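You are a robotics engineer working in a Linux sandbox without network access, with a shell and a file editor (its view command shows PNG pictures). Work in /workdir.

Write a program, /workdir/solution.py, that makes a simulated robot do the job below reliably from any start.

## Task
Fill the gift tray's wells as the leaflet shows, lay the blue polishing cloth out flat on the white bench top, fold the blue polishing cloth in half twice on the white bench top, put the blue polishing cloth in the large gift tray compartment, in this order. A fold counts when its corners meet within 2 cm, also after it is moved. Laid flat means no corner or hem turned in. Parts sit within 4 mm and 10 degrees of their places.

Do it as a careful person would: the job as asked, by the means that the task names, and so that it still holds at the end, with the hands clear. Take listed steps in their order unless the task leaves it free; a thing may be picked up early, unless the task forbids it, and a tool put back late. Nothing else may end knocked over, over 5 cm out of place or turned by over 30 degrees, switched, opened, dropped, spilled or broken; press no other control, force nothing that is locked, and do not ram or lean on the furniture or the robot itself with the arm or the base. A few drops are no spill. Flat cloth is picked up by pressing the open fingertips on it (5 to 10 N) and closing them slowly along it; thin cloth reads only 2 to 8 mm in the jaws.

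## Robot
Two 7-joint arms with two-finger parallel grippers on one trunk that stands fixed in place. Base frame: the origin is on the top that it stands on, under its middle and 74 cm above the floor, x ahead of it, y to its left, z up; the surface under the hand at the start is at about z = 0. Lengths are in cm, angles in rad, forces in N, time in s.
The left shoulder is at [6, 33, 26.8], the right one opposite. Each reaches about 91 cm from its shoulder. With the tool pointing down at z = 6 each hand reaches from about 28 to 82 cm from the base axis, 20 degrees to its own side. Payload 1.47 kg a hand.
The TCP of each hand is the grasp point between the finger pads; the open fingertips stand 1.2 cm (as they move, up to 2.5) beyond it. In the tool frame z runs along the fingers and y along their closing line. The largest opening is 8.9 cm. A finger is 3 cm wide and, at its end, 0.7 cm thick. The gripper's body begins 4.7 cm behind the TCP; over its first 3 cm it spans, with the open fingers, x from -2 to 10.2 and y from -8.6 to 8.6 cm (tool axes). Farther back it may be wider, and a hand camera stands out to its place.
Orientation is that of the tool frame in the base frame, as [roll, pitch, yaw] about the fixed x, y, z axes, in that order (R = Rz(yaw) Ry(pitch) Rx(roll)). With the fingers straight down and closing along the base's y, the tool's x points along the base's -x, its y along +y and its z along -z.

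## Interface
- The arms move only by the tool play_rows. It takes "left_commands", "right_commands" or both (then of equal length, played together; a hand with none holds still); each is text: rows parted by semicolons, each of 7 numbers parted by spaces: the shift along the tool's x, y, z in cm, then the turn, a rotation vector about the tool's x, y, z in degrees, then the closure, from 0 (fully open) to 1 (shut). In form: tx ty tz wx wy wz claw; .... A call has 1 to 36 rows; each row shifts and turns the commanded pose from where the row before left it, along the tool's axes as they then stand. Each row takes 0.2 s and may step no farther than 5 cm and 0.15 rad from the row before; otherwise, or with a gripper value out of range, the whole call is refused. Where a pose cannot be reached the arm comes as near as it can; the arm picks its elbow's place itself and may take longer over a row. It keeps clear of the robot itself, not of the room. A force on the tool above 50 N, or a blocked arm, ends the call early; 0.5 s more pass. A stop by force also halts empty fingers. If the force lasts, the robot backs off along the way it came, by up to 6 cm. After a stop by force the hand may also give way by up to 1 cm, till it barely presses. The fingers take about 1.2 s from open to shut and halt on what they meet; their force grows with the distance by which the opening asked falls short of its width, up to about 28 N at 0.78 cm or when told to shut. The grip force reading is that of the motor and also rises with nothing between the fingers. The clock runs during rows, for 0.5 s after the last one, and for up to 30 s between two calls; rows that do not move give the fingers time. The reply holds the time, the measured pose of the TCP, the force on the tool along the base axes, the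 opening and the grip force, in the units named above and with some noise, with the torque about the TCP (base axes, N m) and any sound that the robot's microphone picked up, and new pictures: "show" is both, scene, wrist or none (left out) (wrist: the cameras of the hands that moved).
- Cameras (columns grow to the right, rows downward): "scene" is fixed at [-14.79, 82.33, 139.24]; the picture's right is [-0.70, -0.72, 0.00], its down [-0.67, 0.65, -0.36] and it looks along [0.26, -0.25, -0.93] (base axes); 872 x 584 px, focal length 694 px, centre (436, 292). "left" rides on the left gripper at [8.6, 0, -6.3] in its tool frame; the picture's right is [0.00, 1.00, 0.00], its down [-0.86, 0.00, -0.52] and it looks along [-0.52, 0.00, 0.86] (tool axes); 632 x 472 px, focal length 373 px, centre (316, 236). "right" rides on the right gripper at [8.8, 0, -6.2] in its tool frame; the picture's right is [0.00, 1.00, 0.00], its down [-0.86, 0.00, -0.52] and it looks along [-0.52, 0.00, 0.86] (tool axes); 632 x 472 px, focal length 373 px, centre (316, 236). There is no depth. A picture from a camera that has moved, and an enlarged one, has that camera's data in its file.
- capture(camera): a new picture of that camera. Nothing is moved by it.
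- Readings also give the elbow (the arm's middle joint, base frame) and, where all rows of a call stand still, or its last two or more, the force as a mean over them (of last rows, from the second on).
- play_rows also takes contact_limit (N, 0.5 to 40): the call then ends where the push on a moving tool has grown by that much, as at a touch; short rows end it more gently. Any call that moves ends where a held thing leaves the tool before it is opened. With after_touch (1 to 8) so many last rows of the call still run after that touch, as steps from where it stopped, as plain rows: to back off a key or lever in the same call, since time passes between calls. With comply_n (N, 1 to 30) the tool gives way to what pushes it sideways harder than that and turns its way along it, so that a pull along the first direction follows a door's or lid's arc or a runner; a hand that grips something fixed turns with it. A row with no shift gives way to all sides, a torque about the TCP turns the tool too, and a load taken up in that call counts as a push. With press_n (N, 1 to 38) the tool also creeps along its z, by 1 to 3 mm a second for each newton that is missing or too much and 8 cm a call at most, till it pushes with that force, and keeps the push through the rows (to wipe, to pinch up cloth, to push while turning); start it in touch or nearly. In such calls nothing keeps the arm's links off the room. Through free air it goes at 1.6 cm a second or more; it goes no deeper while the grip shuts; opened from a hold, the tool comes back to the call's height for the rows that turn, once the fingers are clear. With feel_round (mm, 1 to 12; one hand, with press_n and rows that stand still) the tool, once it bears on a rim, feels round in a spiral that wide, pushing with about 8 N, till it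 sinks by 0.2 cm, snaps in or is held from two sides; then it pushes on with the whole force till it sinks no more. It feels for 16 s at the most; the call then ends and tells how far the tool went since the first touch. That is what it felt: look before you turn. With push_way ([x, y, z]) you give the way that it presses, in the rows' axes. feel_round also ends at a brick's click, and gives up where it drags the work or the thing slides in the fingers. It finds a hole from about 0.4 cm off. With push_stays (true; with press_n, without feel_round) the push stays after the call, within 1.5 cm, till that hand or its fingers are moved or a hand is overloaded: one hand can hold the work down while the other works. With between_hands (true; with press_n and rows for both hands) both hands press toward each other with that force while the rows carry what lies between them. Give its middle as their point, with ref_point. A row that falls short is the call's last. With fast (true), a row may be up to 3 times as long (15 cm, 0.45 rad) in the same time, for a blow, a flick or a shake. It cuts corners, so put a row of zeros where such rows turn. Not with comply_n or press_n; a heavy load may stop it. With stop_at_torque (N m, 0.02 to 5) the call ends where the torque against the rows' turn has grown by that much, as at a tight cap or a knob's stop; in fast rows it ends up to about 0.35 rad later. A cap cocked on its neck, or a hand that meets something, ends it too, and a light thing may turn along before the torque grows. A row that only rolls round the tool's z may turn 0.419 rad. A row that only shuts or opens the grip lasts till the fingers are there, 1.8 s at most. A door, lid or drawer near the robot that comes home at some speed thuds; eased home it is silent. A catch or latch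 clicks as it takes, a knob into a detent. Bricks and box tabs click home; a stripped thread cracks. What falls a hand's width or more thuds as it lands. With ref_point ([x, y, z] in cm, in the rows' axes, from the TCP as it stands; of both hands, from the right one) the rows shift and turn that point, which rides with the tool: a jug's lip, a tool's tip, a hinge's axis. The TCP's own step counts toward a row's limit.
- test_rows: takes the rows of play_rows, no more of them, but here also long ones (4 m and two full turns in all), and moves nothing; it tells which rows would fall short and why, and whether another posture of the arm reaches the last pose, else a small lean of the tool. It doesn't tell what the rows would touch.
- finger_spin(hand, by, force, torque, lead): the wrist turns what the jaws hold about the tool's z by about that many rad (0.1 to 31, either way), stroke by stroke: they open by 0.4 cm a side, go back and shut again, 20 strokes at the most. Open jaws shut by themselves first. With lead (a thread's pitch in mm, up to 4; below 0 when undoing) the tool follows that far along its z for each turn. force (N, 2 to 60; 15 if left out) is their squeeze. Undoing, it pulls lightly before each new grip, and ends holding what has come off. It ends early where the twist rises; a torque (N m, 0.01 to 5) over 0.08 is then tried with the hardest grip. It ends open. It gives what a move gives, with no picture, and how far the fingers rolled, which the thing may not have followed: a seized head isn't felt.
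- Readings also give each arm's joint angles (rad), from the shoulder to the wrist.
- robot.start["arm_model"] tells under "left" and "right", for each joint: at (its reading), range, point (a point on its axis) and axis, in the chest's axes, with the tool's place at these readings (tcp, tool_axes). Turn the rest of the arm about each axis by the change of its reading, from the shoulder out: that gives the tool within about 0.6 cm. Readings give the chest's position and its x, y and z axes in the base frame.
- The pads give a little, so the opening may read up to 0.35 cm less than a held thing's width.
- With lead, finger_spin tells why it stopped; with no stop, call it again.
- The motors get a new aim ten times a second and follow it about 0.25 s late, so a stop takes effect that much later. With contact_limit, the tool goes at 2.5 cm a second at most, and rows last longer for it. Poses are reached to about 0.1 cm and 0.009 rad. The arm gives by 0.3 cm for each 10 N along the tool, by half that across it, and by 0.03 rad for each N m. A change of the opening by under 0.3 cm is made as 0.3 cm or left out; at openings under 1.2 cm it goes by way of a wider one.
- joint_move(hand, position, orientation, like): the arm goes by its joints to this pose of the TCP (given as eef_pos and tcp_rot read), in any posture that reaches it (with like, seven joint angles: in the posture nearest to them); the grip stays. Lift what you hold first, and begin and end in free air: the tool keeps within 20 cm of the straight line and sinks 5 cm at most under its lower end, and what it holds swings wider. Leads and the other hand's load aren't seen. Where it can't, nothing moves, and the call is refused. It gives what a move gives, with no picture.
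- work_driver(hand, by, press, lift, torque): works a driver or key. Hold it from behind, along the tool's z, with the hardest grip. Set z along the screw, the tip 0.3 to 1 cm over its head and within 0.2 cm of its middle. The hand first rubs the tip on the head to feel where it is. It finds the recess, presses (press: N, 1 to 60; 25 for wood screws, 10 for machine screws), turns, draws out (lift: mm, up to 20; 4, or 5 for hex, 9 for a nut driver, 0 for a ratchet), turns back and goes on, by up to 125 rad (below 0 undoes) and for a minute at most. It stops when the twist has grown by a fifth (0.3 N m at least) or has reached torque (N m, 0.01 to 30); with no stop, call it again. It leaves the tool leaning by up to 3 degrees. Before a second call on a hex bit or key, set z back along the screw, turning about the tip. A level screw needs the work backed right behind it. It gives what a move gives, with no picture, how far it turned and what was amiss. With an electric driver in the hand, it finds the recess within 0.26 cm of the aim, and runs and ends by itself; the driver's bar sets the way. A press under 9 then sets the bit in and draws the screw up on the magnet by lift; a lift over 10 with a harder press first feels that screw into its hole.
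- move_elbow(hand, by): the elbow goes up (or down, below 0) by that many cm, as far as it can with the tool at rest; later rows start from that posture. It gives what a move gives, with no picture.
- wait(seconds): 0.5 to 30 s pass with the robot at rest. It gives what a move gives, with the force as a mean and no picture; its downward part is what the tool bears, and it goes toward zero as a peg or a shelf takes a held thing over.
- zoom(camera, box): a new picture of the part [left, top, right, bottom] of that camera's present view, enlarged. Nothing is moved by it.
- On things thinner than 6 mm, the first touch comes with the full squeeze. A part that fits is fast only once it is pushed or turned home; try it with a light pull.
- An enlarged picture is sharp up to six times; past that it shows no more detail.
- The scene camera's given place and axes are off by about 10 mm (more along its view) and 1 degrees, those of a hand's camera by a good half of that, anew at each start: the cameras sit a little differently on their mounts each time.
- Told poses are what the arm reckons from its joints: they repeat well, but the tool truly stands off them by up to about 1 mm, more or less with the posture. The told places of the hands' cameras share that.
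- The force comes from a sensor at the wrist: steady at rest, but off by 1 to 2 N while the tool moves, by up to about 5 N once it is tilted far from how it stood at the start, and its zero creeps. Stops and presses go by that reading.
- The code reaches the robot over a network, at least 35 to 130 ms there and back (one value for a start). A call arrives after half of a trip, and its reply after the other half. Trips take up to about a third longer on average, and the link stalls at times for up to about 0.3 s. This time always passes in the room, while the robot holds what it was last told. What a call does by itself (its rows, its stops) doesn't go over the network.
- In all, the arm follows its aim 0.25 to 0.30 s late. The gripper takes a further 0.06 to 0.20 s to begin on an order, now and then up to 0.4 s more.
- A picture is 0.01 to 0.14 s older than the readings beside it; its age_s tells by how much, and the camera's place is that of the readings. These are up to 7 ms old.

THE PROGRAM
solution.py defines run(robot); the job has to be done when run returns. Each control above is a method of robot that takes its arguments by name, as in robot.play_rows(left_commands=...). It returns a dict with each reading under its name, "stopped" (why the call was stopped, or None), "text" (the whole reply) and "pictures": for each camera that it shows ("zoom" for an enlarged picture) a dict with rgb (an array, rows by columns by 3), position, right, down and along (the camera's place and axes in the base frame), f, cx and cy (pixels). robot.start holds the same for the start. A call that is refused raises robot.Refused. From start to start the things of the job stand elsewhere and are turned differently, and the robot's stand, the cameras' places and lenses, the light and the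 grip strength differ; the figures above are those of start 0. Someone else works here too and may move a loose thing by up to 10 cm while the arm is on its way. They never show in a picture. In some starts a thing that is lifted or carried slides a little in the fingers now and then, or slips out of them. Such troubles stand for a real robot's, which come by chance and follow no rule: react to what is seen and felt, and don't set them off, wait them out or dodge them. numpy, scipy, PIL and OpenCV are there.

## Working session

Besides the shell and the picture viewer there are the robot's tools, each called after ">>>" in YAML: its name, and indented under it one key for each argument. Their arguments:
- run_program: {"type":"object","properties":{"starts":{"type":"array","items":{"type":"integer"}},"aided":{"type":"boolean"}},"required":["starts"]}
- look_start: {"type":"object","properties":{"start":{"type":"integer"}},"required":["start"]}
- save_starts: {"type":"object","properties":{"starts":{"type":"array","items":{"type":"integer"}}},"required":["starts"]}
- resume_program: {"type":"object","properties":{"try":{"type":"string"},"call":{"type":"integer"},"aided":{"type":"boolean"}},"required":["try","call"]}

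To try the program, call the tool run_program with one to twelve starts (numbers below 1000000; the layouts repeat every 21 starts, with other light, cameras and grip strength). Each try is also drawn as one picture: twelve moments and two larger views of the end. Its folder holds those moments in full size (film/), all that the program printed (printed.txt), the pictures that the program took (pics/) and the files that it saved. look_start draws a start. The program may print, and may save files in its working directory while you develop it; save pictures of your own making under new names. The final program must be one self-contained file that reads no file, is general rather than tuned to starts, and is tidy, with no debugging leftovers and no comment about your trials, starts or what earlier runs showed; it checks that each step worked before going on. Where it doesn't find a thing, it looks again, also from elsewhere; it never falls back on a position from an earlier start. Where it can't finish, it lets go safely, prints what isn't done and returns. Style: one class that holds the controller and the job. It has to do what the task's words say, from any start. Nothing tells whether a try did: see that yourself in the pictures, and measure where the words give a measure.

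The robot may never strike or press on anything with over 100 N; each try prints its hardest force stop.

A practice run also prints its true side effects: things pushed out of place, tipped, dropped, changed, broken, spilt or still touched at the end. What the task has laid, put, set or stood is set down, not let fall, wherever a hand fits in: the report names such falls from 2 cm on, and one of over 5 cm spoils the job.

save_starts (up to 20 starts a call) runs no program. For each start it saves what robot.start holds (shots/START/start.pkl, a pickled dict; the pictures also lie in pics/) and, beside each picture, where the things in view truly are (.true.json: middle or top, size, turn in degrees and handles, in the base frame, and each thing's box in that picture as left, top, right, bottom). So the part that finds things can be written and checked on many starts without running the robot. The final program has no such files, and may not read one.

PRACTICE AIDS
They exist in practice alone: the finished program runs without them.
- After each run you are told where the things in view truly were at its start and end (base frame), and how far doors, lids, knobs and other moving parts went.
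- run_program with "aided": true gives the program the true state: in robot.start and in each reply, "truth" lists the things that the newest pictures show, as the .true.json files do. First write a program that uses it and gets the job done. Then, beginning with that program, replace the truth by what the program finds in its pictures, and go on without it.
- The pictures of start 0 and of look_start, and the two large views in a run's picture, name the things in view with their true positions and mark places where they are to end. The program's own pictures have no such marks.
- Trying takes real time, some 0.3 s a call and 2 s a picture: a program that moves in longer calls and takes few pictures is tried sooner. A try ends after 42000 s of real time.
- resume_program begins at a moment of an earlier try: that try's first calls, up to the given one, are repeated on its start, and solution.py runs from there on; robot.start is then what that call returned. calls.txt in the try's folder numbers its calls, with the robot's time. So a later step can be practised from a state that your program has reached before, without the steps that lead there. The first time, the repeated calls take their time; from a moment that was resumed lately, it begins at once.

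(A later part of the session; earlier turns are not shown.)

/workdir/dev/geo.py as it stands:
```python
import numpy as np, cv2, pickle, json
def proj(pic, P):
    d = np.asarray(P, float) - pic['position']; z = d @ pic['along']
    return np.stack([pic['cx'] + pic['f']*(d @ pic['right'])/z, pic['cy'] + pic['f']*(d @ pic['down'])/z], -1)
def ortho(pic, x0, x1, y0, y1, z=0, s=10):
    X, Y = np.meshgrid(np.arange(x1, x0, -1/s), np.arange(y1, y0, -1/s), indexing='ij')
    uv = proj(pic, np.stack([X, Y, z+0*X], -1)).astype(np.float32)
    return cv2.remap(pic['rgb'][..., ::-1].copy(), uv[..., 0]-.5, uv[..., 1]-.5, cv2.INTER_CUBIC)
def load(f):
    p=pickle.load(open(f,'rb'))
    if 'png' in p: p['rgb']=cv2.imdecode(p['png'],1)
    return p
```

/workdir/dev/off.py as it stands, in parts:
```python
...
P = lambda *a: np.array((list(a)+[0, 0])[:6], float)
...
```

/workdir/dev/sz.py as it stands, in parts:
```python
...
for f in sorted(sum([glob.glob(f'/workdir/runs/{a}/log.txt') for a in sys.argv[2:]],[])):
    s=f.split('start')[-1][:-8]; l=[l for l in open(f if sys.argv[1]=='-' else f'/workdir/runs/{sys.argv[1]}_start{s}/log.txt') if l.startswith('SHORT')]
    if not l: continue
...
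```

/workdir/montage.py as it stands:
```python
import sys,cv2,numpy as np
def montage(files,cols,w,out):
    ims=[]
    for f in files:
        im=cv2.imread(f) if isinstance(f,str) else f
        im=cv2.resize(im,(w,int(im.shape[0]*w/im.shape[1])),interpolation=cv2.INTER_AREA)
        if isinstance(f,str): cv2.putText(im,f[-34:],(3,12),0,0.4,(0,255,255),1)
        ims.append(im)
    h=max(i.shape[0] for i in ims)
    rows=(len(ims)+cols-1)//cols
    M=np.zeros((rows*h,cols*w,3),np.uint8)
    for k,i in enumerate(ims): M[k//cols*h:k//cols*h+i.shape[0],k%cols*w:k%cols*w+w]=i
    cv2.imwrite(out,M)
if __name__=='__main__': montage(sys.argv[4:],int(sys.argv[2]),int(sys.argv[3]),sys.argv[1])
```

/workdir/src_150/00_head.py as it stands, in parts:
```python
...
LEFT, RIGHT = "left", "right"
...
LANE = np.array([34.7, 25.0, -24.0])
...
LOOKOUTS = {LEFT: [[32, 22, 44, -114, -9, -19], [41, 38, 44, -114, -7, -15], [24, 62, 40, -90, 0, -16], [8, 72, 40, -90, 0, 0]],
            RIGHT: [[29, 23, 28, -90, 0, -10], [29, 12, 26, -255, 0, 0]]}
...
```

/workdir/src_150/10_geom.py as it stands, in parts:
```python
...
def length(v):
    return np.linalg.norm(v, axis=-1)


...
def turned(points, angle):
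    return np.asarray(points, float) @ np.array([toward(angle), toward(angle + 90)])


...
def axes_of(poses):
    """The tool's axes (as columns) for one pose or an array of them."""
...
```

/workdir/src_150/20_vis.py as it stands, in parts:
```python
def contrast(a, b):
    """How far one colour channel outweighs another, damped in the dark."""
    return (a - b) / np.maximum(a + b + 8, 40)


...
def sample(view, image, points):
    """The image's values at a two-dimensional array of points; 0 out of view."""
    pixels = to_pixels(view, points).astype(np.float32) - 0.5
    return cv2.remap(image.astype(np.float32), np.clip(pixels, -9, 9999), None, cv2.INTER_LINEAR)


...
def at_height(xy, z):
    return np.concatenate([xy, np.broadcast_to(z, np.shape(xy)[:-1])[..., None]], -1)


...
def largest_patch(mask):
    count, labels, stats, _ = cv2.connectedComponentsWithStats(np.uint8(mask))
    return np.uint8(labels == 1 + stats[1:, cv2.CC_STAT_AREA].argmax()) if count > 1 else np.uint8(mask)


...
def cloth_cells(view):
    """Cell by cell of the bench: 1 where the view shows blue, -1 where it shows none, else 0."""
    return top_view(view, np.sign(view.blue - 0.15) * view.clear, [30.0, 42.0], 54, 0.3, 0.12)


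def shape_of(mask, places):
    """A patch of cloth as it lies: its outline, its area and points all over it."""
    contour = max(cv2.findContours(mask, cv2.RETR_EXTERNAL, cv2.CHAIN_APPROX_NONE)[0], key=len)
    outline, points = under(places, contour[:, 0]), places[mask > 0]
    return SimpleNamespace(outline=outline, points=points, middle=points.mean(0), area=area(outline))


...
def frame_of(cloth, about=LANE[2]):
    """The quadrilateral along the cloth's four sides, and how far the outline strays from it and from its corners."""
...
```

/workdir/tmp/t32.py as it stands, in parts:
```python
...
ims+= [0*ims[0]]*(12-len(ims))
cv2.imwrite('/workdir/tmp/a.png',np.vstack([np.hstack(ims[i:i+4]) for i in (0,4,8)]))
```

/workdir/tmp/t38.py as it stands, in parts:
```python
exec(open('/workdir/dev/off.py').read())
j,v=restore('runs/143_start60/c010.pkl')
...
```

>>> run_program:
  starts: [211,212,213,214,215,216,217,218,219,220,221,222]

```text
start 211: the program ran to its end; ended at 818 s after 414 calls; force stops 0; side effects: none; picture: runs/150_start211/film.png
truly, at the start (base frame, cm): gift tray middle [14.2, 76.0, 1.1], turned -89.0 degrees; napkin ring middle [31.1, 48.4, 1.4], turned -72.0 degrees; thimble middle [28.2, 27.5, 1.4], turned -91.0 degrees; napkin ring middle [27.9, 58.0, 1.4], turned -84.0 degrees; pill pot middle [35.2, 41.5, 1.6], turned -100.0 degrees; brooch mount middle [17.9, 93.6, 1.3], turned -98.0 degrees; blue polishing cloth middle [19.5, 44.7, 1.6], its own corners [[13.6, 49.4, 0.1], [9.6, 43.4, 1.0], [29.2, 41.0, 0.1], [22.7, 53.4, 0.1]], 26% lying open; white bench top top [29.6, 19.2, 0.0], turned -90.0 degrees; large gift tray compartment top [8.0, 75.9, 0.4], turned -89.0 degrees; yellow t-shirt middle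 [19.9, -7.1, 3.2], its own corners (two of the hem, then the upper outer ends) [[12.0, -7.5, 0.1], [19.2, -6.7, 0.1], [24.8, -16.9, 0.1], [14.4, 0.6, 0.1]], the middle of its top edge [28.3, -9.3, 0.5], 20% lying open
truly, at the end (base frame, cm): gift tray middle [14.2, 76.0, 1.1], turned -89.0 degrees; napkin ring middle [21.0, 69.8, 1.9], turned -73.0 degrees; thimble middle [20.9, 76.1, 1.9], turned -31.0 degrees; napkin ring middle [20.8, 82.6, 1.9], turned -98.0 degrees; pill pot middle [26.8, 82.7, 2.1], turned 165.0 degrees; polish phial middle [27.0, 76.3, 3.1], turned -77.0 degrees; brooch mount middle [27.1, 69.9, 1.8], turned -89.0 degrees; blue polishing cloth middle [8.3, 75.2, 1.0], its own corners [[1.6, 81.4, 0.7], [1.4, 81.4, 0.6], [1.4, 81.6, 1.0], [1.1, 81.9, 1.1]], 26% lying open; white bench top top [29.6, 19.2, 0.0], turned -90.0 degrees; large gift tray compartment top [8.0, 75.9, 0.4], turned -89.0 degrees; yellow t-shirt middle [19.9, -7.1, 3.2], its own corners (two of the hem, then the upper outer ends) [[12.0, -7.5, 0.1], [19.2, -6.7, 0.1], [24.8, -16.9, 0.1], [14.4, 0.6, 0.1]], the middle of its top edge [28.3, -9.3, 0.5], 20% lying open; leaflet middle [52.2, 75.8, 13.3], turned -93.0 degrees

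start 212: the program ran to its end; ended at 3111 s after 1360 calls; force stops 0; side effects: none; picture: runs/150_start212/film.png
truly, at the start (base frame, cm): gift tray middle [16.7, 78.7, 1.1], turned -90.0 degrees; napkin ring middle [36.6, 51.2, 1.4], turned -115.0 degrees; thimble middle [41.9, 33.0, 1.4], turned -81.0 degrees; napkin ring middle [31.8, 61.0, 1.4], turned -109.0 degrees; pill pot middle [33.7, 41.7, 1.6], turned -77.0 degrees; polish phial middle [24.8, 63.9, 2.6], turned -66.0 degrees; brooch mount middle [17.0, 93.6, 1.3], turned -89.0 degrees; blue polishing cloth middle [19.5, 44.7, 1.6], its own corners [[13.7, 49.4, 0.1], [9.6, 43.4, 1.0], [29.2, 41.0, 0.1], [22.7, 53.4, 0.1]], 26% lying open; white bench top top [29.6, 19.2, 0.0], turned -90.0 degrees; large gift tray compartment top [10.5, 78.7, 0.4], turned -90.0 degrees; yellow t-shirt middle [19.9, -7.1, 3.2], its own corners (two of the hem, then the upper outer ends) [[12.0, -7.5, 0.1], [19.2, -6.7, 0.1], [24.8, -16.9, 0.1], [14.4, 0.6, 0.1]], the middle of its top edge [28.3, -9.3, 0.5], 20% lying open
truly, at the end (base frame, cm): gift tray middle [16.7, 78.7, 1.1], turned -90.0 degrees; napkin ring middle [23.3, 72.2, 1.9], turned -138.0 degrees; thimble middle [23.3, 78.6, 1.9], turned -93.0 degrees; napkin ring middle [23.3, 85.1, 1.9], turned -124.0 degrees; pill pot middle [29.4, 85.0, 2.1], turned -140.0 degrees; polish phial middle [29.5, 78.6, 3.1], turned -66.0 degrees; brooch mount middle [29.3, 72.2, 1.8], turned -90.0 degrees; blue polishing cloth middle [11.0, 79.1, 1.0], its own corners [[4.3, 72.9, 0.6], [5.5, 71.6, 1.3], [4.3, 71.7, 0.6], [4.3, 72.5, 0.6]], 26% lying open; white bench top top [29.6, 19.2, 0.0], turned -90.0 degrees; large gift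 tray compartment top [10.5, 78.7, 0.4], turned -90.0 degrees; yellow t-shirt middle [19.9, -7.1, 3.2], its own corners (two of the hem, then the upper outer ends) [[12.0, -7.5, 0.1], [19.2, -6.7, 0.1], [24.8, -16.9, 0.1], [14.4, 0.6, 0.1]], the middle of its top edge [28.3, -9.3, 0.5], 20% lying open; leaflet middle [51.7, 72.5, 13.3], turned -93.0 degrees

start 213: the program ran to its end; ended at 3655 s after 1638 calls; force stops 0; side effects: none; picture: runs/150_start213/film.png
truly, at the start (base frame, cm): gift tray middle [24.7, 80.4, 1.1], turned -92.0 degrees; napkin ring middle [38.3, 51.7, 1.4], turned -97.0 degrees; thimble middle [38.3, 28.3, 1.4], turned -91.0 degrees; napkin ring middle [34.8, 64.2, 1.4], turned -72.0 degrees; pill pot middle [27.7, 32.5, 1.6], turned -110.0 degrees; polish phial middle [28.1, 52.6, 2.6], turned -91.0 degrees; brooch mount middle [4.1, 95.1, 1.3], turned -110.0 degrees; blue polishing cloth middle [19.5, 44.7, 1.6], its own corners [[13.6, 49.4, 0.1], [9.6, 43.4, 1.0], [29.2, 41.0, 0.1], [22.7, 53.4, 0.1]], 26% lying open; white bench top top [29.6, 19.2, 0.0], turned -90.0 degrees; large gift tray compartment top [18.5, 80.6, 0.4], turned -92.0 degrees; yellow t-shirt middle [19.9, -7.1, 3.2], its own corners (two of the hem, then the upper outer ends) [[12.0, -7.5, 0.1], [19.2, -6.7, 0.1], [24.8, -16.9, 0.1], [14.4, 0.6, 0.1]], the middle of its top edge [28.3, -9.3, 0.5], 20% lying open
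truly, at the end (base frame, cm): gift tray middle [24.7, 80.4, 1.1], turned -92.0 degrees; napkin ring middle [31.1, 73.7, 1.9], turned -123.0 degrees; thimble middle [31.3, 80.1, 1.9], turned -105.0 degrees; napkin ring middle [31.4, 86.5, 1.9], turned -87.0 degrees; pill pot middle [37.6, 86.5, 2.1], turned -96.0 degrees; polish phial middle [37.3, 80.0, 3.1], turned -91.0 degrees; brooch mount middle [37.2, 73.6, 1.8], turned -92.0 degrees; blue polishing cloth middle [18.8, 81.4, 1.2], its own corners [[11.7, 74.4, 0.7], [13.2, 74.4, 1.0], [11.9, 74.7, 0.6], [11.8, 74.3, 0.6]], 24% lying open; white bench top top [29.6, 19.2, 0.0], turned -90.0 degrees; large gift tray compartment top [18.5, 80.6, 0.4], turned -92.0 degrees; yellow t-shirt middle [19.9, -7.1, 3.2], its own corners (two of the hem, then the upper outer ends) [[12.0, -7.5, 0.1], [19.2, -6.7, 0.1], [24.8, -16.9, 0.1], [14.4, 0.6, 0.1]], the middle of its top edge [28.3, -9.3, 0.5], 20% lying open; leaflet middle [53.0, 70.0, 13.3], turned -90.0 degrees

start 214: the program ran to its end; ended at 953 s after 475 calls; force stops 0; side effects: none; picture: runs/150_start214/film.png
truly, at the start (base frame, cm): gift tray middle [17.0, 79.8, 1.1], turned -86.0 degrees; napkin ring middle [31.5, 54.1, 1.4], turned -62.0 degrees; thimble middle [26.7, 22.9, 1.4], turned -83.0 degrees; napkin ring middle [27.5, 64.3, 1.4], turned -63.0 degrees; pill pot middle [44.6, 34.2, 1.6], turned -109.0 degrees; polish phial middle [37.8, 55.9, 2.6], turned -105.0 degrees; brooch mount middle [9.8, 95.5, 1.3], turned -82.0 degrees; blue polishing cloth middle [19.5, 44.7, 1.6], its own corners [[13.7, 49.4, 0.1], [9.6, 43.4, 1.0], [29.2, 41.0, 0.1], [22.7, 53.4, 0.1]], 26% lying open; white bench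 top top [29.6, 19.2, 0.0], turned -90.0 degrees; large gift tray compartment top [10.7, 79.3, 0.4], turned -86.0 degrees; yellow t-shirt middle [19.9, -7.1, 3.2], its own corners (two of the hem, then the upper outer ends) [[12.0, -7.5, 0.1], [19.2, -6.7, 0.1], [24.8, -16.9, 0.1], [14.4, 0.6, 0.1]], the middle of its top edge [28.3, -9.3, 0.5], 20% lying open
truly, at the end (base frame, cm): gift tray middle [17.0, 79.7, 1.1], turned -86.0 degrees; napkin ring middle [24.1, 73.8, 1.9], turned -78.0 degrees; thimble middle [23.6, 80.3, 1.9], turned -7.0 degrees; napkin ring middle [23.1, 86.6, 1.9], turned -78.0 degrees; pill pot middle [29.1, 87.1, 2.1], turned -154.0 degrees; polish phial middle [29.7, 80.7, 3.1], turned -107.0 degrees; brooch mount middle [30.1, 74.3, 1.8], turned -86.0 degrees; blue polishing cloth middle [11.3, 79.2, 0.8], its own corners [[3.8, 85.1, 0.6], [4.6, 85.5, 0.6], [4.0, 84.7, 1.6], [3.5, 85.4, 1.3]], 26% lying open; white bench top top [29.6, 19.2, 0.0], turned -90.0 degrees; large gift tray compartment top [10.8, 79.3, 0.4], turned -86.0 degrees; yellow t-shirt middle [19.9, -7.1, 3.2], its own corners (two of the hem, then the upper outer ends) [[12.0, -7.5, 0.1], [19.2, -6.7, 0.1], [24.8, -16.9, 0.1], [14.4, 0.6, 0.1]], the middle of its top edge [28.3, -9.3, 0.5], 20% lying open; leaflet middle [52.6, 62.2, 13.3], turned -88.0 degrees

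start 215: the program ran to its end; ended at 829 s after 418 calls; force stops 0; side effects: none; picture: runs/150_start215/film.png
truly, at the start (base frame, cm): gift tray middle [13.6, 73.7, 1.1], turned -96.0 degrees; napkin ring middle [33.0, 42.6, 1.4], turned -74.0 degrees; thimble middle [39.7, 36.6, 1.4], turned -113.0 degrees; napkin ring middle [36.8, 64.6, 1.4], turned -93.0 degrees; pill pot middle [42.6, 31.7, 1.6], turned -91.0 degrees; brooch mount middle [20.8, 93.0, 1.3], turned -80.0 degrees; blue polishing cloth middle [19.5, 44.7, 1.6], its own corners [[13.7, 49.4, 0.1], [9.6, 43.4, 1.0], [29.2, 41.0, 0.1], [22.7, 53.4, 0.1]], 26% lying open; white bench top top [29.6, 19.2, 0.0], turned -90.0 degrees; large gift tray compartment top [7.4, 74.4, 0.4], turned -96.0 degrees; yellow t-shirt middle [19.9, -7.1, 3.2], its own corners (two of the hem, then the upper outer ends) [[12.0, -7.5, 0.1], [19.2, -6.7, 0.1], [24.8, -16.9, 0.1], [14.4, 0.6, 0.1]], the middle of its top edge [28.3, -9.3, 0.5], 20% lying open
truly, at the end (base frame, cm): gift tray middle [13.6, 73.6, 1.1], turned -96.0 degrees; napkin ring middle [20.8, 79.2, 1.9], turned -99.0 degrees; thimble middle [20.1, 72.8, 1.9], turned -124.0 degrees; napkin ring middle [19.4, 66.4, 1.9], turned -93.0 degrees; pill pot middle [26.9, 78.5, 2.1], turned 134.0 degrees; polish phial middle [26.2, 72.1, 3.1], turned -119.0 degrees; brooch mount middle [25.5, 65.8, 1.8], turned -97.0 degrees; blue polishing cloth middle [7.4, 74.4, 0.8], its own corners [[1.1, 81.5, 0.7], [1.1, 81.5, 0.6], [1.1, 81.5, 1.4], [1.3, 82.0, 1.3]], 26% lying open; white bench top top [29.6, 19.2, 0.0], turned -90.0 degrees; large gift tray compartment top [7.4, 74.3, 0.4], turned -96.0 degrees; yellow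 t-shirt middle [19.9, -7.1, 3.2], its own corners (two of the hem, then the upper outer ends) [[12.0, -7.5, 0.1], [19.2, -6.7, 0.1], [24.8, -16.9, 0.1], [14.4, 0.6, 0.1]], the middle of its top edge [28.3, -9.3, 0.5], 20% lying open; leaflet middle [50.5, 73.5, 13.3], turned -90.0 degrees

start 216: the program ran to its end; ended at 1429 s after 689 calls; force stops 0; side effects: none; picture: runs/150_start216/film.png
truly, at the start (base frame, cm): gift tray middle [14.4, 67.2, 1.1], turned -78.0 degrees; napkin ring middle [37.0, 52.8, 1.4], turned -93.0 degrees; thimble middle [31.0, 26.9, 1.4], turned -69.0 degrees; napkin ring middle [36.8, 63.3, 1.4], turned -87.0 degrees; pill pot middle [43.8, 41.3, 1.6], turned -58.0 degrees; polish phial middle [31.4, 50.9, 2.6], turned -102.0 degrees; brooch mount middle [2.7, 91.4, 1.3], turned -71.0 degrees; blue polishing cloth middle [19.5, 44.7, 1.6], its own corners [[13.6, 49.4, 0.1], [9.6, 43.4, 1.0], [29.2, 41.0, 0.1], [22.7, 53.4, 0.1]], 26% lying open; white bench top top [29.6, 19.2, 0.0], turned -90.0 degrees; large gift tray compartment top [8.3, 65.9, 0.4], turned -78.0 degrees; yellow t-shirt middle [19.9, -7.1, 3.2], its own corners (two of the hem, then the upper outer ends) [[12.0, -7.5, 0.1], [19.2, -6.7, 0.1], [24.8, -16.9, 0.1], [14.4, 0.6, 0.1]], the middle of its top edge [28.3, -9.3, 0.5], 20% lying open
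truly, at the end (base frame, cm): gift tray middle [14.5, 67.3, 1.1], turned -78.0 degrees; napkin ring middle [19.5, 75.0, 1.9], turned -108.0 degrees; thimble middle [20.9, 68.6, 1.9], turned -70.0 degrees; napkin ring middle [22.2, 62.5, 1.9], turned -155.0 degrees; pill pot middle [25.6, 76.1, 2.1], turned -119.0 degrees; polish phial middle [26.8, 70.0, 3.1], turned -102.0 degrees; brooch mount middle [28.3, 63.7, 1.8], turned -78.0 degrees; blue polishing cloth middle [9.0, 65.6, 1.0], its own corners [[1.1, 71.4, 1.2], [1.0, 70.6, 1.6], [2.2, 71.2, 1.7], [1.7, 71.3, 0.9]], 26% lying open; large gift tray compartment top [8.4, 66.0, 0.4], turned -78.0 degrees; yellow t-shirt middle [19.9, -7.1, 3.2], its own corners (two of the hem, then the upper outer ends) [[12.0, -7.5, 0.1], [19.2, -6.7, 0.1], [24.8, -16.9, 0.1], [14.4, 0.6, 0.1]], the middle of its top edge [28.3, -9.3, 0.5], 20% lying open; leaflet middle [51.3, 68.9, 13.3], turned -90.0 degrees

start 217: the program ran to its end; ended at 776 s after 386 calls; force stops 0; side effects: none; picture: runs/150_start217/film.png
truly, at the start (base frame, cm): gift tray middle [20.7, 79.8, 1.1], turned -89.0 degrees; napkin ring middle [35.0, 50.7, 1.4], turned -63.0 degrees; thimble middle [33.5, 27.1, 1.4], turned -67.0 degrees; napkin ring middle [31.0, 58.5, 1.4], turned -74.0 degrees; pill pot middle [44.1, 35.2, 1.6], turned -71.0 degrees; polish phial middle [38.5, 59.9, 2.6], turned -85.0 degrees; brooch mount middle [5.3, 96.3, 1.3], turned -58.0 degrees; blue polishing cloth middle [19.5, 44.7, 1.6], its own corners [[13.7, 49.4, 0.1], [9.6, 43.4, 1.0], [29.2, 41.0, 0.1], [22.7, 53.4, 0.1]], 26% lying open; white bench top top [29.6, 19.2, 0.0], turned -90.0 degrees; large gift tray compartment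 top [14.4, 79.7, 0.4], turned -89.0 degrees; yellow t-shirt middle [19.9, -7.1, 3.2], its own corners (two of the hem, then the upper outer ends) [[12.0, -7.5, 0.1], [19.2, -6.7, 0.1], [24.8, -16.9, 0.1], [14.4, 0.6, 0.1]], the middle of its top edge [28.3, -9.3, 0.5], 20% lying open
truly, at the end (base frame, cm): gift tray middle [20.7, 79.7, 1.1], turned -89.0 degrees; napkin ring middle [27.2, 86.3, 1.9], turned -78.0 degrees; thimble middle [27.3, 79.8, 1.9], turned -67.0 degrees; napkin ring middle [27.5, 73.4, 1.9], turned -89.0 degrees; pill pot middle [33.2, 86.5, 2.1], turned -160.0 degrees; polish phial middle [33.4, 80.0, 3.1], turned -85.0 degrees; brooch mount middle [33.5, 73.7, 1.8], turned -88.0 degrees; blue polishing cloth middle [15.0, 80.5, 0.8], its own corners [[8.8, 73.5, 0.7], [8.4, 73.0, 0.6], [8.7, 72.9, 1.1], [8.8, 73.3, 0.6]], 26% lying open; large gift tray compartment top [14.4, 79.6, 0.4], turned -89.0 degrees; yellow t-shirt middle [19.9, -7.1, 3.2], its own corners (two of the hem, then the upper outer ends) [[12.0, -7.5, 0.1], [19.2, -6.7, 0.1], [24.8, -16.9, 0.1], [14.4, 0.6, 0.1]], the middle of its top edge [28.3, -9.3, 0.5], 20% lying open; leaflet middle [52.7, 68.6, 13.3], turned -90.0 degrees

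start 218: the program ran to its end; ended at 749 s after 391 calls; force stops 0; side effects: none; picture: runs/150_start218/film.png
truly, at the start (base frame, cm): gift tray middle [14.2, 80.4, 1.1], turned -94.0 degrees; napkin ring middle [25.6, 55.0, 1.4], turned -91.0 degrees; thimble middle [38.7, 29.5, 1.4], turned -56.0 degrees; napkin ring middle [37.0, 64.5, 1.4], turned -52.0 degrees; pill pot middle [31.5, 32.2, 1.6], turned -99.0 degrees; polish phial middle [35.2, 48.3, 2.6], turned -126.0 degrees; brooch mount middle [14.2, 96.0, 1.3], turned -99.0 degrees; blue polishing cloth middle [19.5, 44.7, 1.6], its own corners [[13.7, 49.4, 0.1], [9.6, 43.4, 1.0], [29.2, 41.0, 0.1], [22.7, 53.4, 0.1]], 26% lying open; white bench top top [29.6, 19.2, 0.0], turned -90.0 degrees; large gift tray compartment top [8.0, 80.9, 0.4], turned -94.0 degrees; yellow t-shirt middle [19.9, -7.1, 3.2], its own corners (two of the hem, then the upper outer ends) [[12.0, -7.5, 0.1], [19.2, -6.7, 0.1], [24.8, -16.9, 0.1], [14.4, 0.6, 0.1]], the middle of its top edge [28.3, -9.3, 0.5], 20% lying open
truly, at the end (base frame, cm): gift tray middle [14.2, 80.4, 1.1], turned -94.0 degrees; napkin ring middle [21.4, 86.4, 1.9], turned -120.0 degrees; thimble middle [20.7, 79.9, 1.9], turned -71.0 degrees; napkin ring middle [20.4, 73.5, 1.9], turned 10.0 degrees; pill pot middle [27.4, 85.9, 2.1], turned 127.0 degrees; polish phial middle [26.9, 79.5, 3.1], turned -126.0 degrees; brooch mount middle [26.4, 73.1, 1.8], turned -94.0 degrees; blue polishing cloth middle [8.2, 81.6, 0.8], its own corners [[1.1, 75.2, 0.7], [1.5, 75.3, 0.6], [0.6, 75.1, 1.7], [0.9, 75.1, 1.5]], 25% lying open; white bench top top [29.6, 19.2, 0.0], turned -90.0 degrees; large gift tray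 compartment top [8.0, 80.9, 0.4], turned -94.0 degrees; yellow t-shirt middle [19.9, -7.1, 3.2], its own corners (two of the hem, then the upper outer ends) [[12.0, -7.5, 0.1], [19.2, -6.7, 0.1], [24.8, -16.9, 0.1], [14.4, 0.6, 0.1]], the middle of its top edge [28.3, -9.3, 0.5], 20% lying open; leaflet middle [51.9, 72.7, 13.3], turned -87.0 degrees

start 219: the program ran to its end; ended at 816 s after 405 calls; force stops 0; side effects: none; picture: runs/150_start219/film.png
truly, at the start (base frame, cm): gift tray middle [15.0, 74.0, 1.1], turned -75.0 degrees; napkin ring middle [31.2, 50.0, 1.4], turned -95.0 degrees; thimble middle [34.2, 33.5, 1.4], turned -115.0 degrees; napkin ring middle [37.9, 64.7, 1.4], turned -90.0 degrees; pill pot middle [38.3, 43.2, 1.6], turned -102.0 degrees; polish phial middle [49.6, 45.0, 2.6], turned -76.0 degrees; brooch mount middle [24.7, 98.0, 1.3], turned -74.0 degrees; blue polishing cloth middle [19.5, 44.7, 1.6], its own corners [[13.7, 49.4, 0.1], [9.6, 43.4, 1.0], [29.2, 41.0, 0.1], [22.7, 53.4, 0.1]], 26% lying open; white bench top top [29.6, 19.2, 0.0], turned -90.0 degrees; large gift tray compartment top [9.0, 72.4, 0.4], turned -75.0 degrees; yellow t-shirt middle [19.9, -7.1, 3.2], its own corners (two of the hem, then the upper outer ends) [[12.0, -7.5, 0.1], [19.2, -6.7, 0.1], [24.8, -16.9, 0.1], [14.4, 0.6, 0.1]], the middle of its top edge [28.3, -9.3, 0.5], 20% lying open
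truly, at the end (base frame, cm): gift tray middle [15.0, 73.9, 1.1], turned -75.0 degrees; napkin ring middle [19.8, 81.9, 1.9], turned -97.0 degrees; thimble middle [21.4, 75.5, 1.9], turned -119.0 degrees; napkin ring middle [23.0, 69.5, 1.9], turned -104.0 degrees; pill pot middle [25.6, 83.4, 2.1], turned -177.0 degrees; polish phial middle [27.3, 77.2, 3.1], turned -63.0 degrees; brooch mount middle [29.0, 71.1, 1.8], turned -75.0 degrees; blue polishing cloth middle [9.4, 71.9, 0.8], its own corners [[1.3, 75.9, 0.7], [1.1, 76.4, 0.6], [1.2, 77.3, 1.3], [1.1, 77.3, 1.3]], 26% lying open; white bench top top [29.6, 19.2, 0.0], turned -90.0 degrees; large gift tray compartment top [9.0, 72.3, 0.4], turned -75.0 degrees; yellow t-shirt middle [19.9, -7.1, 3.2], its own corners (two of the hem, then the upper outer ends) [[12.0, -7.5, 0.1], [19.2, -6.7, 0.1], [24.8, -16.9, 0.1], [14.4, 0.6, 0.1]], the middle of its top edge [28.3, -9.3, 0.5], 20% lying open; leaflet middle [52.3, 70.0, 13.3], turned -88.0 degrees

start 220: the program ran to its end; ended at 965 s after 484 calls; force stops 0; side effects: none; picture: runs/150_start220/film.png
truly, at the start (base frame, cm): gift tray middle [24.9, 80.3, 1.1], turned -89.0 degrees; napkin ring middle [33.2, 41.3, 1.4], turned -97.0 degrees; thimble middle [40.9, 29.3, 1.4], turned -88.0 degrees; napkin ring middle [31.5, 56.0, 1.4], turned -83.0 degrees; pill pot middle [44.9, 37.1, 1.6], turned -89.0 degrees; polish phial middle [38.7, 61.0, 2.6], turned -83.0 degrees; brooch mount middle [12.9, 96.8, 1.3], turned -71.0 degrees; blue polishing cloth middle [19.5, 44.7, 1.6], its own corners [[13.7, 49.4, 0.1], [9.6, 43.4, 1.0], [29.2, 41.0, 0.1], [22.7, 53.4, 0.1]], 26% lying open; white bench top top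 [29.6, 19.2, 0.0], turned -90.0 degrees; large gift tray compartment top [18.7, 80.2, 0.4], turned -89.0 degrees; yellow t-shirt middle [19.9, -7.1, 3.2], its own corners (two of the hem, then the upper outer ends) [[12.0, -7.5, 0.1], [19.2, -6.7, 0.1], [24.8, -16.9, 0.1], [14.4, 0.6, 0.1]], the middle of its top edge [28.3, -9.3, 0.5], 20% lying open
truly, at the end (base frame, cm): gift tray middle [24.9, 80.2, 1.1], turned -89.0 degrees; napkin ring middle [31.4, 86.7, 1.9], turned -97.0 degrees; thimble middle [31.5, 80.2, 1.9], turned -103.0 degrees; napkin ring middle [31.6, 73.8, 1.9], turned -98.0 degrees; pill pot middle [37.5, 86.8, 2.1], turned -164.0 degrees; polish phial middle [37.7, 80.4, 3.1], turned -83.0 degrees; brooch mount middle [37.7, 74.0, 1.8], turned -90.0 degrees; blue polishing cloth middle [18.9, 80.7, 0.8], its own corners [[12.2, 73.6, 1.3], [13.2, 74.9, 1.2], [13.2, 73.3, 1.9], [12.9, 73.3, 1.8]], 26% lying open; large gift tray compartment top [18.7, 80.1, 0.4], turned -89.0 degrees; yellow t-shirt middle [19.9, -7.1, 3.2], its own corners (two of the hem, then the upper outer ends) [[12.0, -7.5, 0.1], [19.2, -6.7, 0.1], [24.8, -16.9, 0.1], [14.4, 0.6, 0.1]], the middle of its top edge [28.3, -9.3, 0.5], 20% lying open; leaflet middle [53.1, 67.6, 13.3], turned -89.0 degrees

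start 221: the program ran to its end; ended at 1953 s after 884 calls; force stops 0; side effects: none; picture: runs/150_start221/film.png
truly, at the start (base frame, cm): gift tray middle [15.0, 78.2, 1.1], turned -91.0 degrees; napkin ring middle [26.8, 54.3, 1.4], turned -104.0 degrees; thimble middle [33.0, 47.3, 1.4], turned -53.0 degrees; napkin ring middle [35.7, 69.5, 1.4], turned -110.0 degrees; pill pot middle [29.1, 33.1, 1.6], turned -98.0 degrees; polish phial middle [34.8, 62.6, 2.6], turned -94.0 degrees; brooch mount middle [25.1, 95.2, 1.3], turned -101.0 degrees; blue polishing cloth middle [19.5, 44.7, 1.6], its own corners [[13.7, 49.4, 0.1], [9.6, 43.4, 1.0], [29.2, 41.0, 0.1], [22.7, 53.4, 0.1]], 26% lying open; white bench top top [29.6, 19.2, 0.0], turned -90.0 degrees; large gift tray compartment top [8.7, 78.4, 0.4], turned -91.0 degrees; yellow t-shirt middle [19.9, -7.1, 3.2], its own corners (two of the hem, then the upper outer ends) [[12.0, -7.5, 0.1], [19.2, -6.7, 0.1], [24.8, -16.9, 0.1], [14.4, 0.6, 0.1]], the middle of its top edge [28.3, -9.3, 0.5], 20% lying open
truly, at the end (base frame, cm): gift tray middle [15.0, 78.2, 1.1], turned -91.0 degrees; napkin ring middle [21.7, 84.5, 1.9], turned -118.0 degrees; thimble middle [21.6, 78.1, 1.9], turned -68.0 degrees; napkin ring middle [21.5, 71.6, 1.9], turned -131.0 degrees; pill pot middle [27.7, 84.4, 2.1], turned -99.0 degrees; polish phial middle [27.7, 78.0, 3.1], turned -93.0 degrees; brooch mount middle [27.6, 71.6, 1.8], turned -91.0 degrees; blue polishing cloth middle [9.5, 78.8, 1.0], its own corners [[1.4, 72.6, 1.2], [2.7, 72.1, 0.6], [2.5, 72.5, 0.6], [3.1, 72.2, 1.6]], 25% lying open; large gift tray compartment top [8.8, 78.3, 0.4], turned -91.0 degrees;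 yellow t-shirt middle [19.9, -7.1, 3.2], its own corners (two of the hem, then the upper outer ends) [[12.0, -7.5, 0.1], [19.2, -6.7, 0.1], [24.8, -16.9, 0.1], [14.4, 0.6, 0.1]], the middle of its top edge [28.3, -9.3, 0.5], 20% lying open; leaflet middle [52.1, 68.8, 13.3], turned -87.0 degrees

start 222: the program ran to its end; ended at 1023 s after 510 calls; force stops 0; side effects: none; picture: runs/150_start222/film.png
truly, at the start (base frame, cm): gift tray middle [14.8, 70.1, 1.1], turned -89.0 degrees; napkin ring middle [46.3, 39.4, 1.4], turned -96.0 degrees; thimble middle [34.2, 31.3, 1.4], turned -99.0 degrees; napkin ring middle [29.3, 53.7, 1.4], turned -64.0 degrees; pill pot middle [37.3, 43.7, 1.6], turned -57.0 degrees; polish phial middle [38.7, 61.4, 2.6], turned -96.0 degrees; brooch mount middle [22.2, 87.4, 1.3], turned -58.0 degrees; blue polishing cloth middle [19.5, 44.7, 1.6], its own corners [[13.6, 49.4, 0.1], [9.6, 43.4, 1.0], [29.2, 41.0, 0.1], [22.7, 53.4, 0.1]], 26% lying open; white bench top top [29.6, 19.2, 0.0], turned -90.0 degrees; large gift tray compartment top [8.5, 70.0, 0.4], turned -89.0 degrees; yellow t-shirt middle [19.9, -7.1, 3.2], its own corners (two of the hem, then the upper outer ends) [[12.0, -7.5, 0.1], [19.2, -6.7, 0.1], [24.8, -16.9, 0.1], [14.4, 0.6, 0.1]], the middle of its top edge [28.3, -9.3, 0.5], 20% lying open; leaflet middle [52.6, 72.6, 13.3], turned -91.0 degrees
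truly, at the end (base frame, cm): gift tray middle [14.8, 70.1, 1.1], turned -89.0 degrees; napkin ring middle [21.5, 63.8, 1.9], turned -51.0 degrees; thimble middle [21.3, 70.1, 1.9], turned -99.0 degrees; napkin ring middle [21.3, 76.6, 1.9], turned -79.0 degrees; pill pot middle [27.4, 76.7, 2.1], turned 125.0 degrees; polish phial middle [27.5, 70.2, 3.1], turned -96.0 degrees; brooch mount middle [27.5, 63.8, 1.8], turned -90.0 degrees; blue polishing cloth middle [9.1, 69.5, 0.8], its own corners [[2.4, 75.9, 0.9], [2.6, 76.3, 0.6], [2.6, 76.0, 1.9], [2.5, 76.3, 1.6]], 27% lying open; large gift tray compartment top [8.5, 70.0, 0.4], turned -89.0 degrees; yellow t-shirt middle [19.9, -7.1, 3.2], its own corners (two of the hem, then the upper outer ends) [[12.0, -7.5, 0.1], [19.2, -6.7, 0.1], [24.8, -16.9, 0.1], [14.4, 0.6, 0.1]], the middle of its top edge [28.3, -9.3, 0.5], 20% lying open; leaflet middle [52.6, 72.6, 13.3], turned -91.0 degrees
```

```bash
cd /workdir; ls runs/150_start211 runs/150_start211/film; ls runs/150_start211/pics | tail -8; cat runs/150_start211/pics/$(ls runs/150_start211/pics | grep json | tail -1) | cut -c1-600; for i in runs/150_start*/printed.txt; do echo $i $(wc -c < $i); done; cat dev/off.py
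```

```text
runs/150_start211:
calls.txt
film
film.png
pics
printed.txt
solution.py

runs/150_start211/film:
00_0s.png
01_39s.png
02_64s.png
03_99s.png
04_141s.png
05_200s.png
06_250s.png
07_351s.png
08_489s.png
09_638s.png
10_709s.png
11_818s.png
455_left.json
455_left.png
458_left.json
458_left.png
461_left.json
461_left.png
466_left.json
466_left.png
{"position": [8.04, 90.11, 39.63], "right": [1.0, 0.0007, -0.0007], "down": [0.0009, -0.9329, 0.3601], "along": [-0.0003, -0.3601, -0.9329], "f": 372.8, "cx": 316.0, "cy": 236.0, "age_s": 0.085}
runs/150_start211/printed.txt 0
runs/150_start212/printed.txt 0
runs/150_start213/printed.txt 0
runs/150_start214/printed.txt 0
runs/150_start215/printed.txt 0
runs/150_start216/printed.txt 0
runs/150_start217/printed.txt 0
runs/150_start218/printed.txt 0
runs/150_start219/printed.txt 0
runs/150_start220/printed.txt 0
runs/150_start221/printed.txt 0
runs/150_start222/printed.txt 0
import glob, pickle, sys
src=''.join(open(f).read() for f in sorted(glob.glob('/workdir/src/[0-8]*.py')))
exec(compile(src,'src','exec'))
np.set_printoptions(precision=2, suppress=True, linewidth=200)
P = lambda *a: np.array((list(a)+[0, 0])[:6], float)
def offline(n=1):
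    return GiftPacker(SimpleNamespace(start=pickle.load(open(f'/workdir/shots/{n}/start.pkl','rb'))))
sys.path[:0]=['/workdir/dev','/workdir']
from geo import load
from montage import montage
def vload(j, f):
    p = load(f); j.now.update(p['st']); v = j.view_of(p['cam'], p); v.truth = p['truth']; v.rgb = p['rgb']; v.file = f; v.p = p; return v
KIND = {'brooch mount':'brooch','polish phial':'phial','pill pot':'pot','thimble':'thimble','napkin ring':'ring'}
def restore(f):
    p = load(f); j = offline(); vars(j).update(p['job']); return j, vload(j, f)
def why(j, v, kind, floor=0.0):
    for px in outlines(v, *part_colour(v, kind), convex=kind!="phial"):
        flat = to_level(v, px, 2.2+floor); f = robust_fit(lambda x: part_errors(v, PARTS[kind], px, x, floor), flat.mean(0))
        print(v.file[-8:], kind, px.mean(0), f.x, 'area %.2f' % (area(flat)/PARTS[kind].width**2), stands_out(v, kind, px), 'err', np.percentile(abs(f.fun), [50, 75]), 'room %.1f' % j.room_distance(np.linspace([*flat.mean(0), 2.2+floor], v.origin, 30)).min())
def show(v, kind, c, floor=0.0, size=110):
    q0 = np.round(to_pixels(v, np.r_[c, floor+2.0])); k = 330/size
    im = cv2.resize(cv2.getRectSubPix(v.rgb[..., ::-1].copy(), (size, size), tuple(q0-.5)), None, fx=k, fy=k, interpolation=cv2.INTER_CUBIC); im = (255*(im/255.)**0.7).astype(np.uint8)
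    for px in outlines(v, *part_colour(v, kind), convex=kind!="phial"):
        for q in px: cv2.circle(im, tuple(((q-q0+size/2)*k).astype(int)), 1, (0, 255, 0))
    for z, r in PARTS[kind].profile:
        for q in to_pixels(v, at_height(c+r*toward(np.arange(0, 360, 8.)), floor+z)): cv2.circle(im, tuple(((q-q0+size/2)*k).astype(int)), 0, (255, 255, 0))
    return im
```

View /workdir/runs/150_start212/film.png

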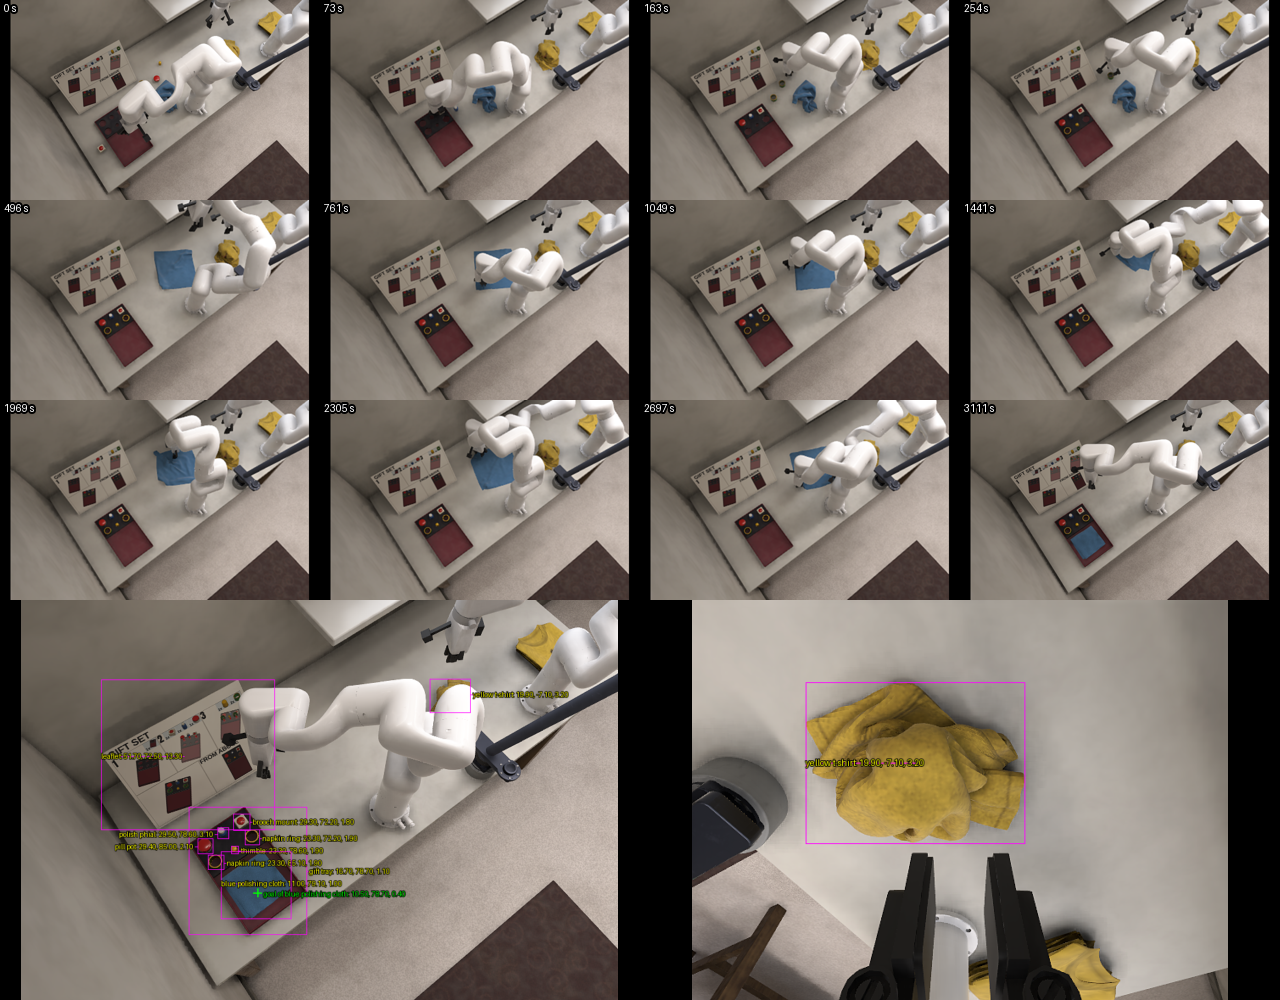

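```bash
cd /workdir && cat > dev/stages.py <<'EOF'
exec(open('/workdir/dev/off.py').read())
import json
def view(f):
    p=json.load(open(f)); rgb=cv2.imread(f[:-4]+'png')[...,::-1]
    im=cv2.GaussianBlur(rgb.astype(np.float32),(0,0),0.8); g=im.min(2); w=np.median(im[g>np.percentile(g,60)],0); r,_,b=(im*w.mean()/w).transpose(2,0,1)
    return SimpleNamespace(origin=np.array(p['position']),axes=np.array([p[k] for k in('right','down','along')]).T,focal=p['f'],centre=np.array([p['cx'],p['cy']]),mount=np.zeros(7),blue=contrast(b,r),clear=1,rgb=rgb)
tiles=[]
for d in sorted(glob.glob(f'/workdir/runs/{sys.argv[1]}')):
    fs=sorted(glob.glob(d+'/pics/*left.json'),key=lambda f:int(f.split('/')[-1].split('_')[0]))
    c0=P(*LOOKOUTS[LEFT][0]); cam=c0[:3]+axes_of(c0)@[8.6,0,-6.3]
    fs=[f for f in fs if length(np.array(json.load(open(f))['position'])-cam)<2]
    for f in fs[-2:]:
        v=view(f); cells,places=cloth_cells(v); c=shape_of(largest_patch(cv2.morphologyEx(np.uint8(cells>0),cv2.MORPH_OPEN,np.ones((3,3)))),places); fr=frame_of(c)
        print(d[-3:],f.split('/')[-1],len(fs),'area %.2f'%(c.area/28.7**2),fr.sides,'blunt %.1f'%fr.blunt)
        m=np.arange(-17,17,34/320); pl=fr.middle+turned(np.dstack(np.meshgrid(m,-m)),LANE[2]-90)
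        t=np.uint8(np.clip(1.3*sample(v,v.rgb[...,::-1],at_height(pl,0.3)),0,255)).copy(); cv2.putText(t,d[-3:],(140,14),0,0.5,(0,0,255),1); tiles.append(t if f==fs[-2] else t[70:250])
rows=[np.vstack([np.hstack(tiles[i:i+8:2]),np.hstack(tiles[i+1:i+8:2])]) for i in range(0,len(tiles),8)]
cv2.imwrite('/workdir/tmp/a.png',np.vstack(rows))
EOF
python3 dev/stages.py '150_*'
```

```text
211 338_left.json 6 area 1.06 [29.3  29.24 30.   29.61] blunt 1.0
211 351_left.json 6 area 1.07 [29.48 29.63 29.97 29.64] blunt 0.7
212 1326_left.json 47 area 1.01 [29.06 28.94 28.64 28.88] blunt 0.6
212 1341_left.json 47 area 0.50 [29.14 14.43 29.05 14.22] blunt 1.1
213 1609_left.json 66 area 0.97 [28.84 27.53 28.82 27.8 ] blunt 0.6
213 1624_left.json 66 area 0.51 [28.84 14.34 29.02 14.34] blunt 0.4
214 414_left.json 12 area 1.02 [29.11 28.33 29.3  29.26] blunt 0.9
214 429_left.json 12 area 0.51 [29.18 14.01 29.41 14.87] blunt 0.7
215 352_left.json 7 area 0.98 [28.31 28.3  28.45 28.53] blunt 0.6
215 368_left.json 7 area 0.49 [28.67 13.7  29.   14.59] blunt 1.0
216 616_left.json 17 area 1.02 [29.04 29.06 29.27 28.71] blunt 0.8
216 639_left.json 17 area 1.02 [29.23 29.16 29.1  28.67] blunt 0.8
217 285_left.json 3 area 1.00 [29.45 29.25 28.29 27.84] blunt 1.0
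217 310_left.json 3 area 1.00 [29.28 29.14 28.45 27.96] blunt 1.0
218 324_left.json 6 area 0.99 [28.8  27.78 28.99 28.85] blunt 0.8
218 340_left.json 6 area 0.51 [28.8  14.3  29.4  14.37] blunt 0.4
219 326_left.json 5 area 0.99 [28.48 28.51 28.81 28.69] blunt 1.1
219 339_left.json 5 area 0.99 [28.5  28.29 28.98 28.61] blunt 0.8
220 424_left.json 11 area 1.00 [28.5  28.71 28.95 28.82] blunt 0.8
220 439_left.json 11 area 0.51 [28.7  14.34 29.15 14.45] blunt 0.7
221 830_left.json 21 area 1.07 [29.85 29.86 29.49 29.36] blunt 0.5
221 843_left.json 21 area 1.07 [29.77 29.93 29.76 29.44] blunt 0.4
222 440_left.json 13 area 0.98 [28.32 28.35 28.66 28.16] blunt 0.7
222 452_left.json 13 area 1.00 [28.6  28.6  28.93 28.37] blunt 0.6
```

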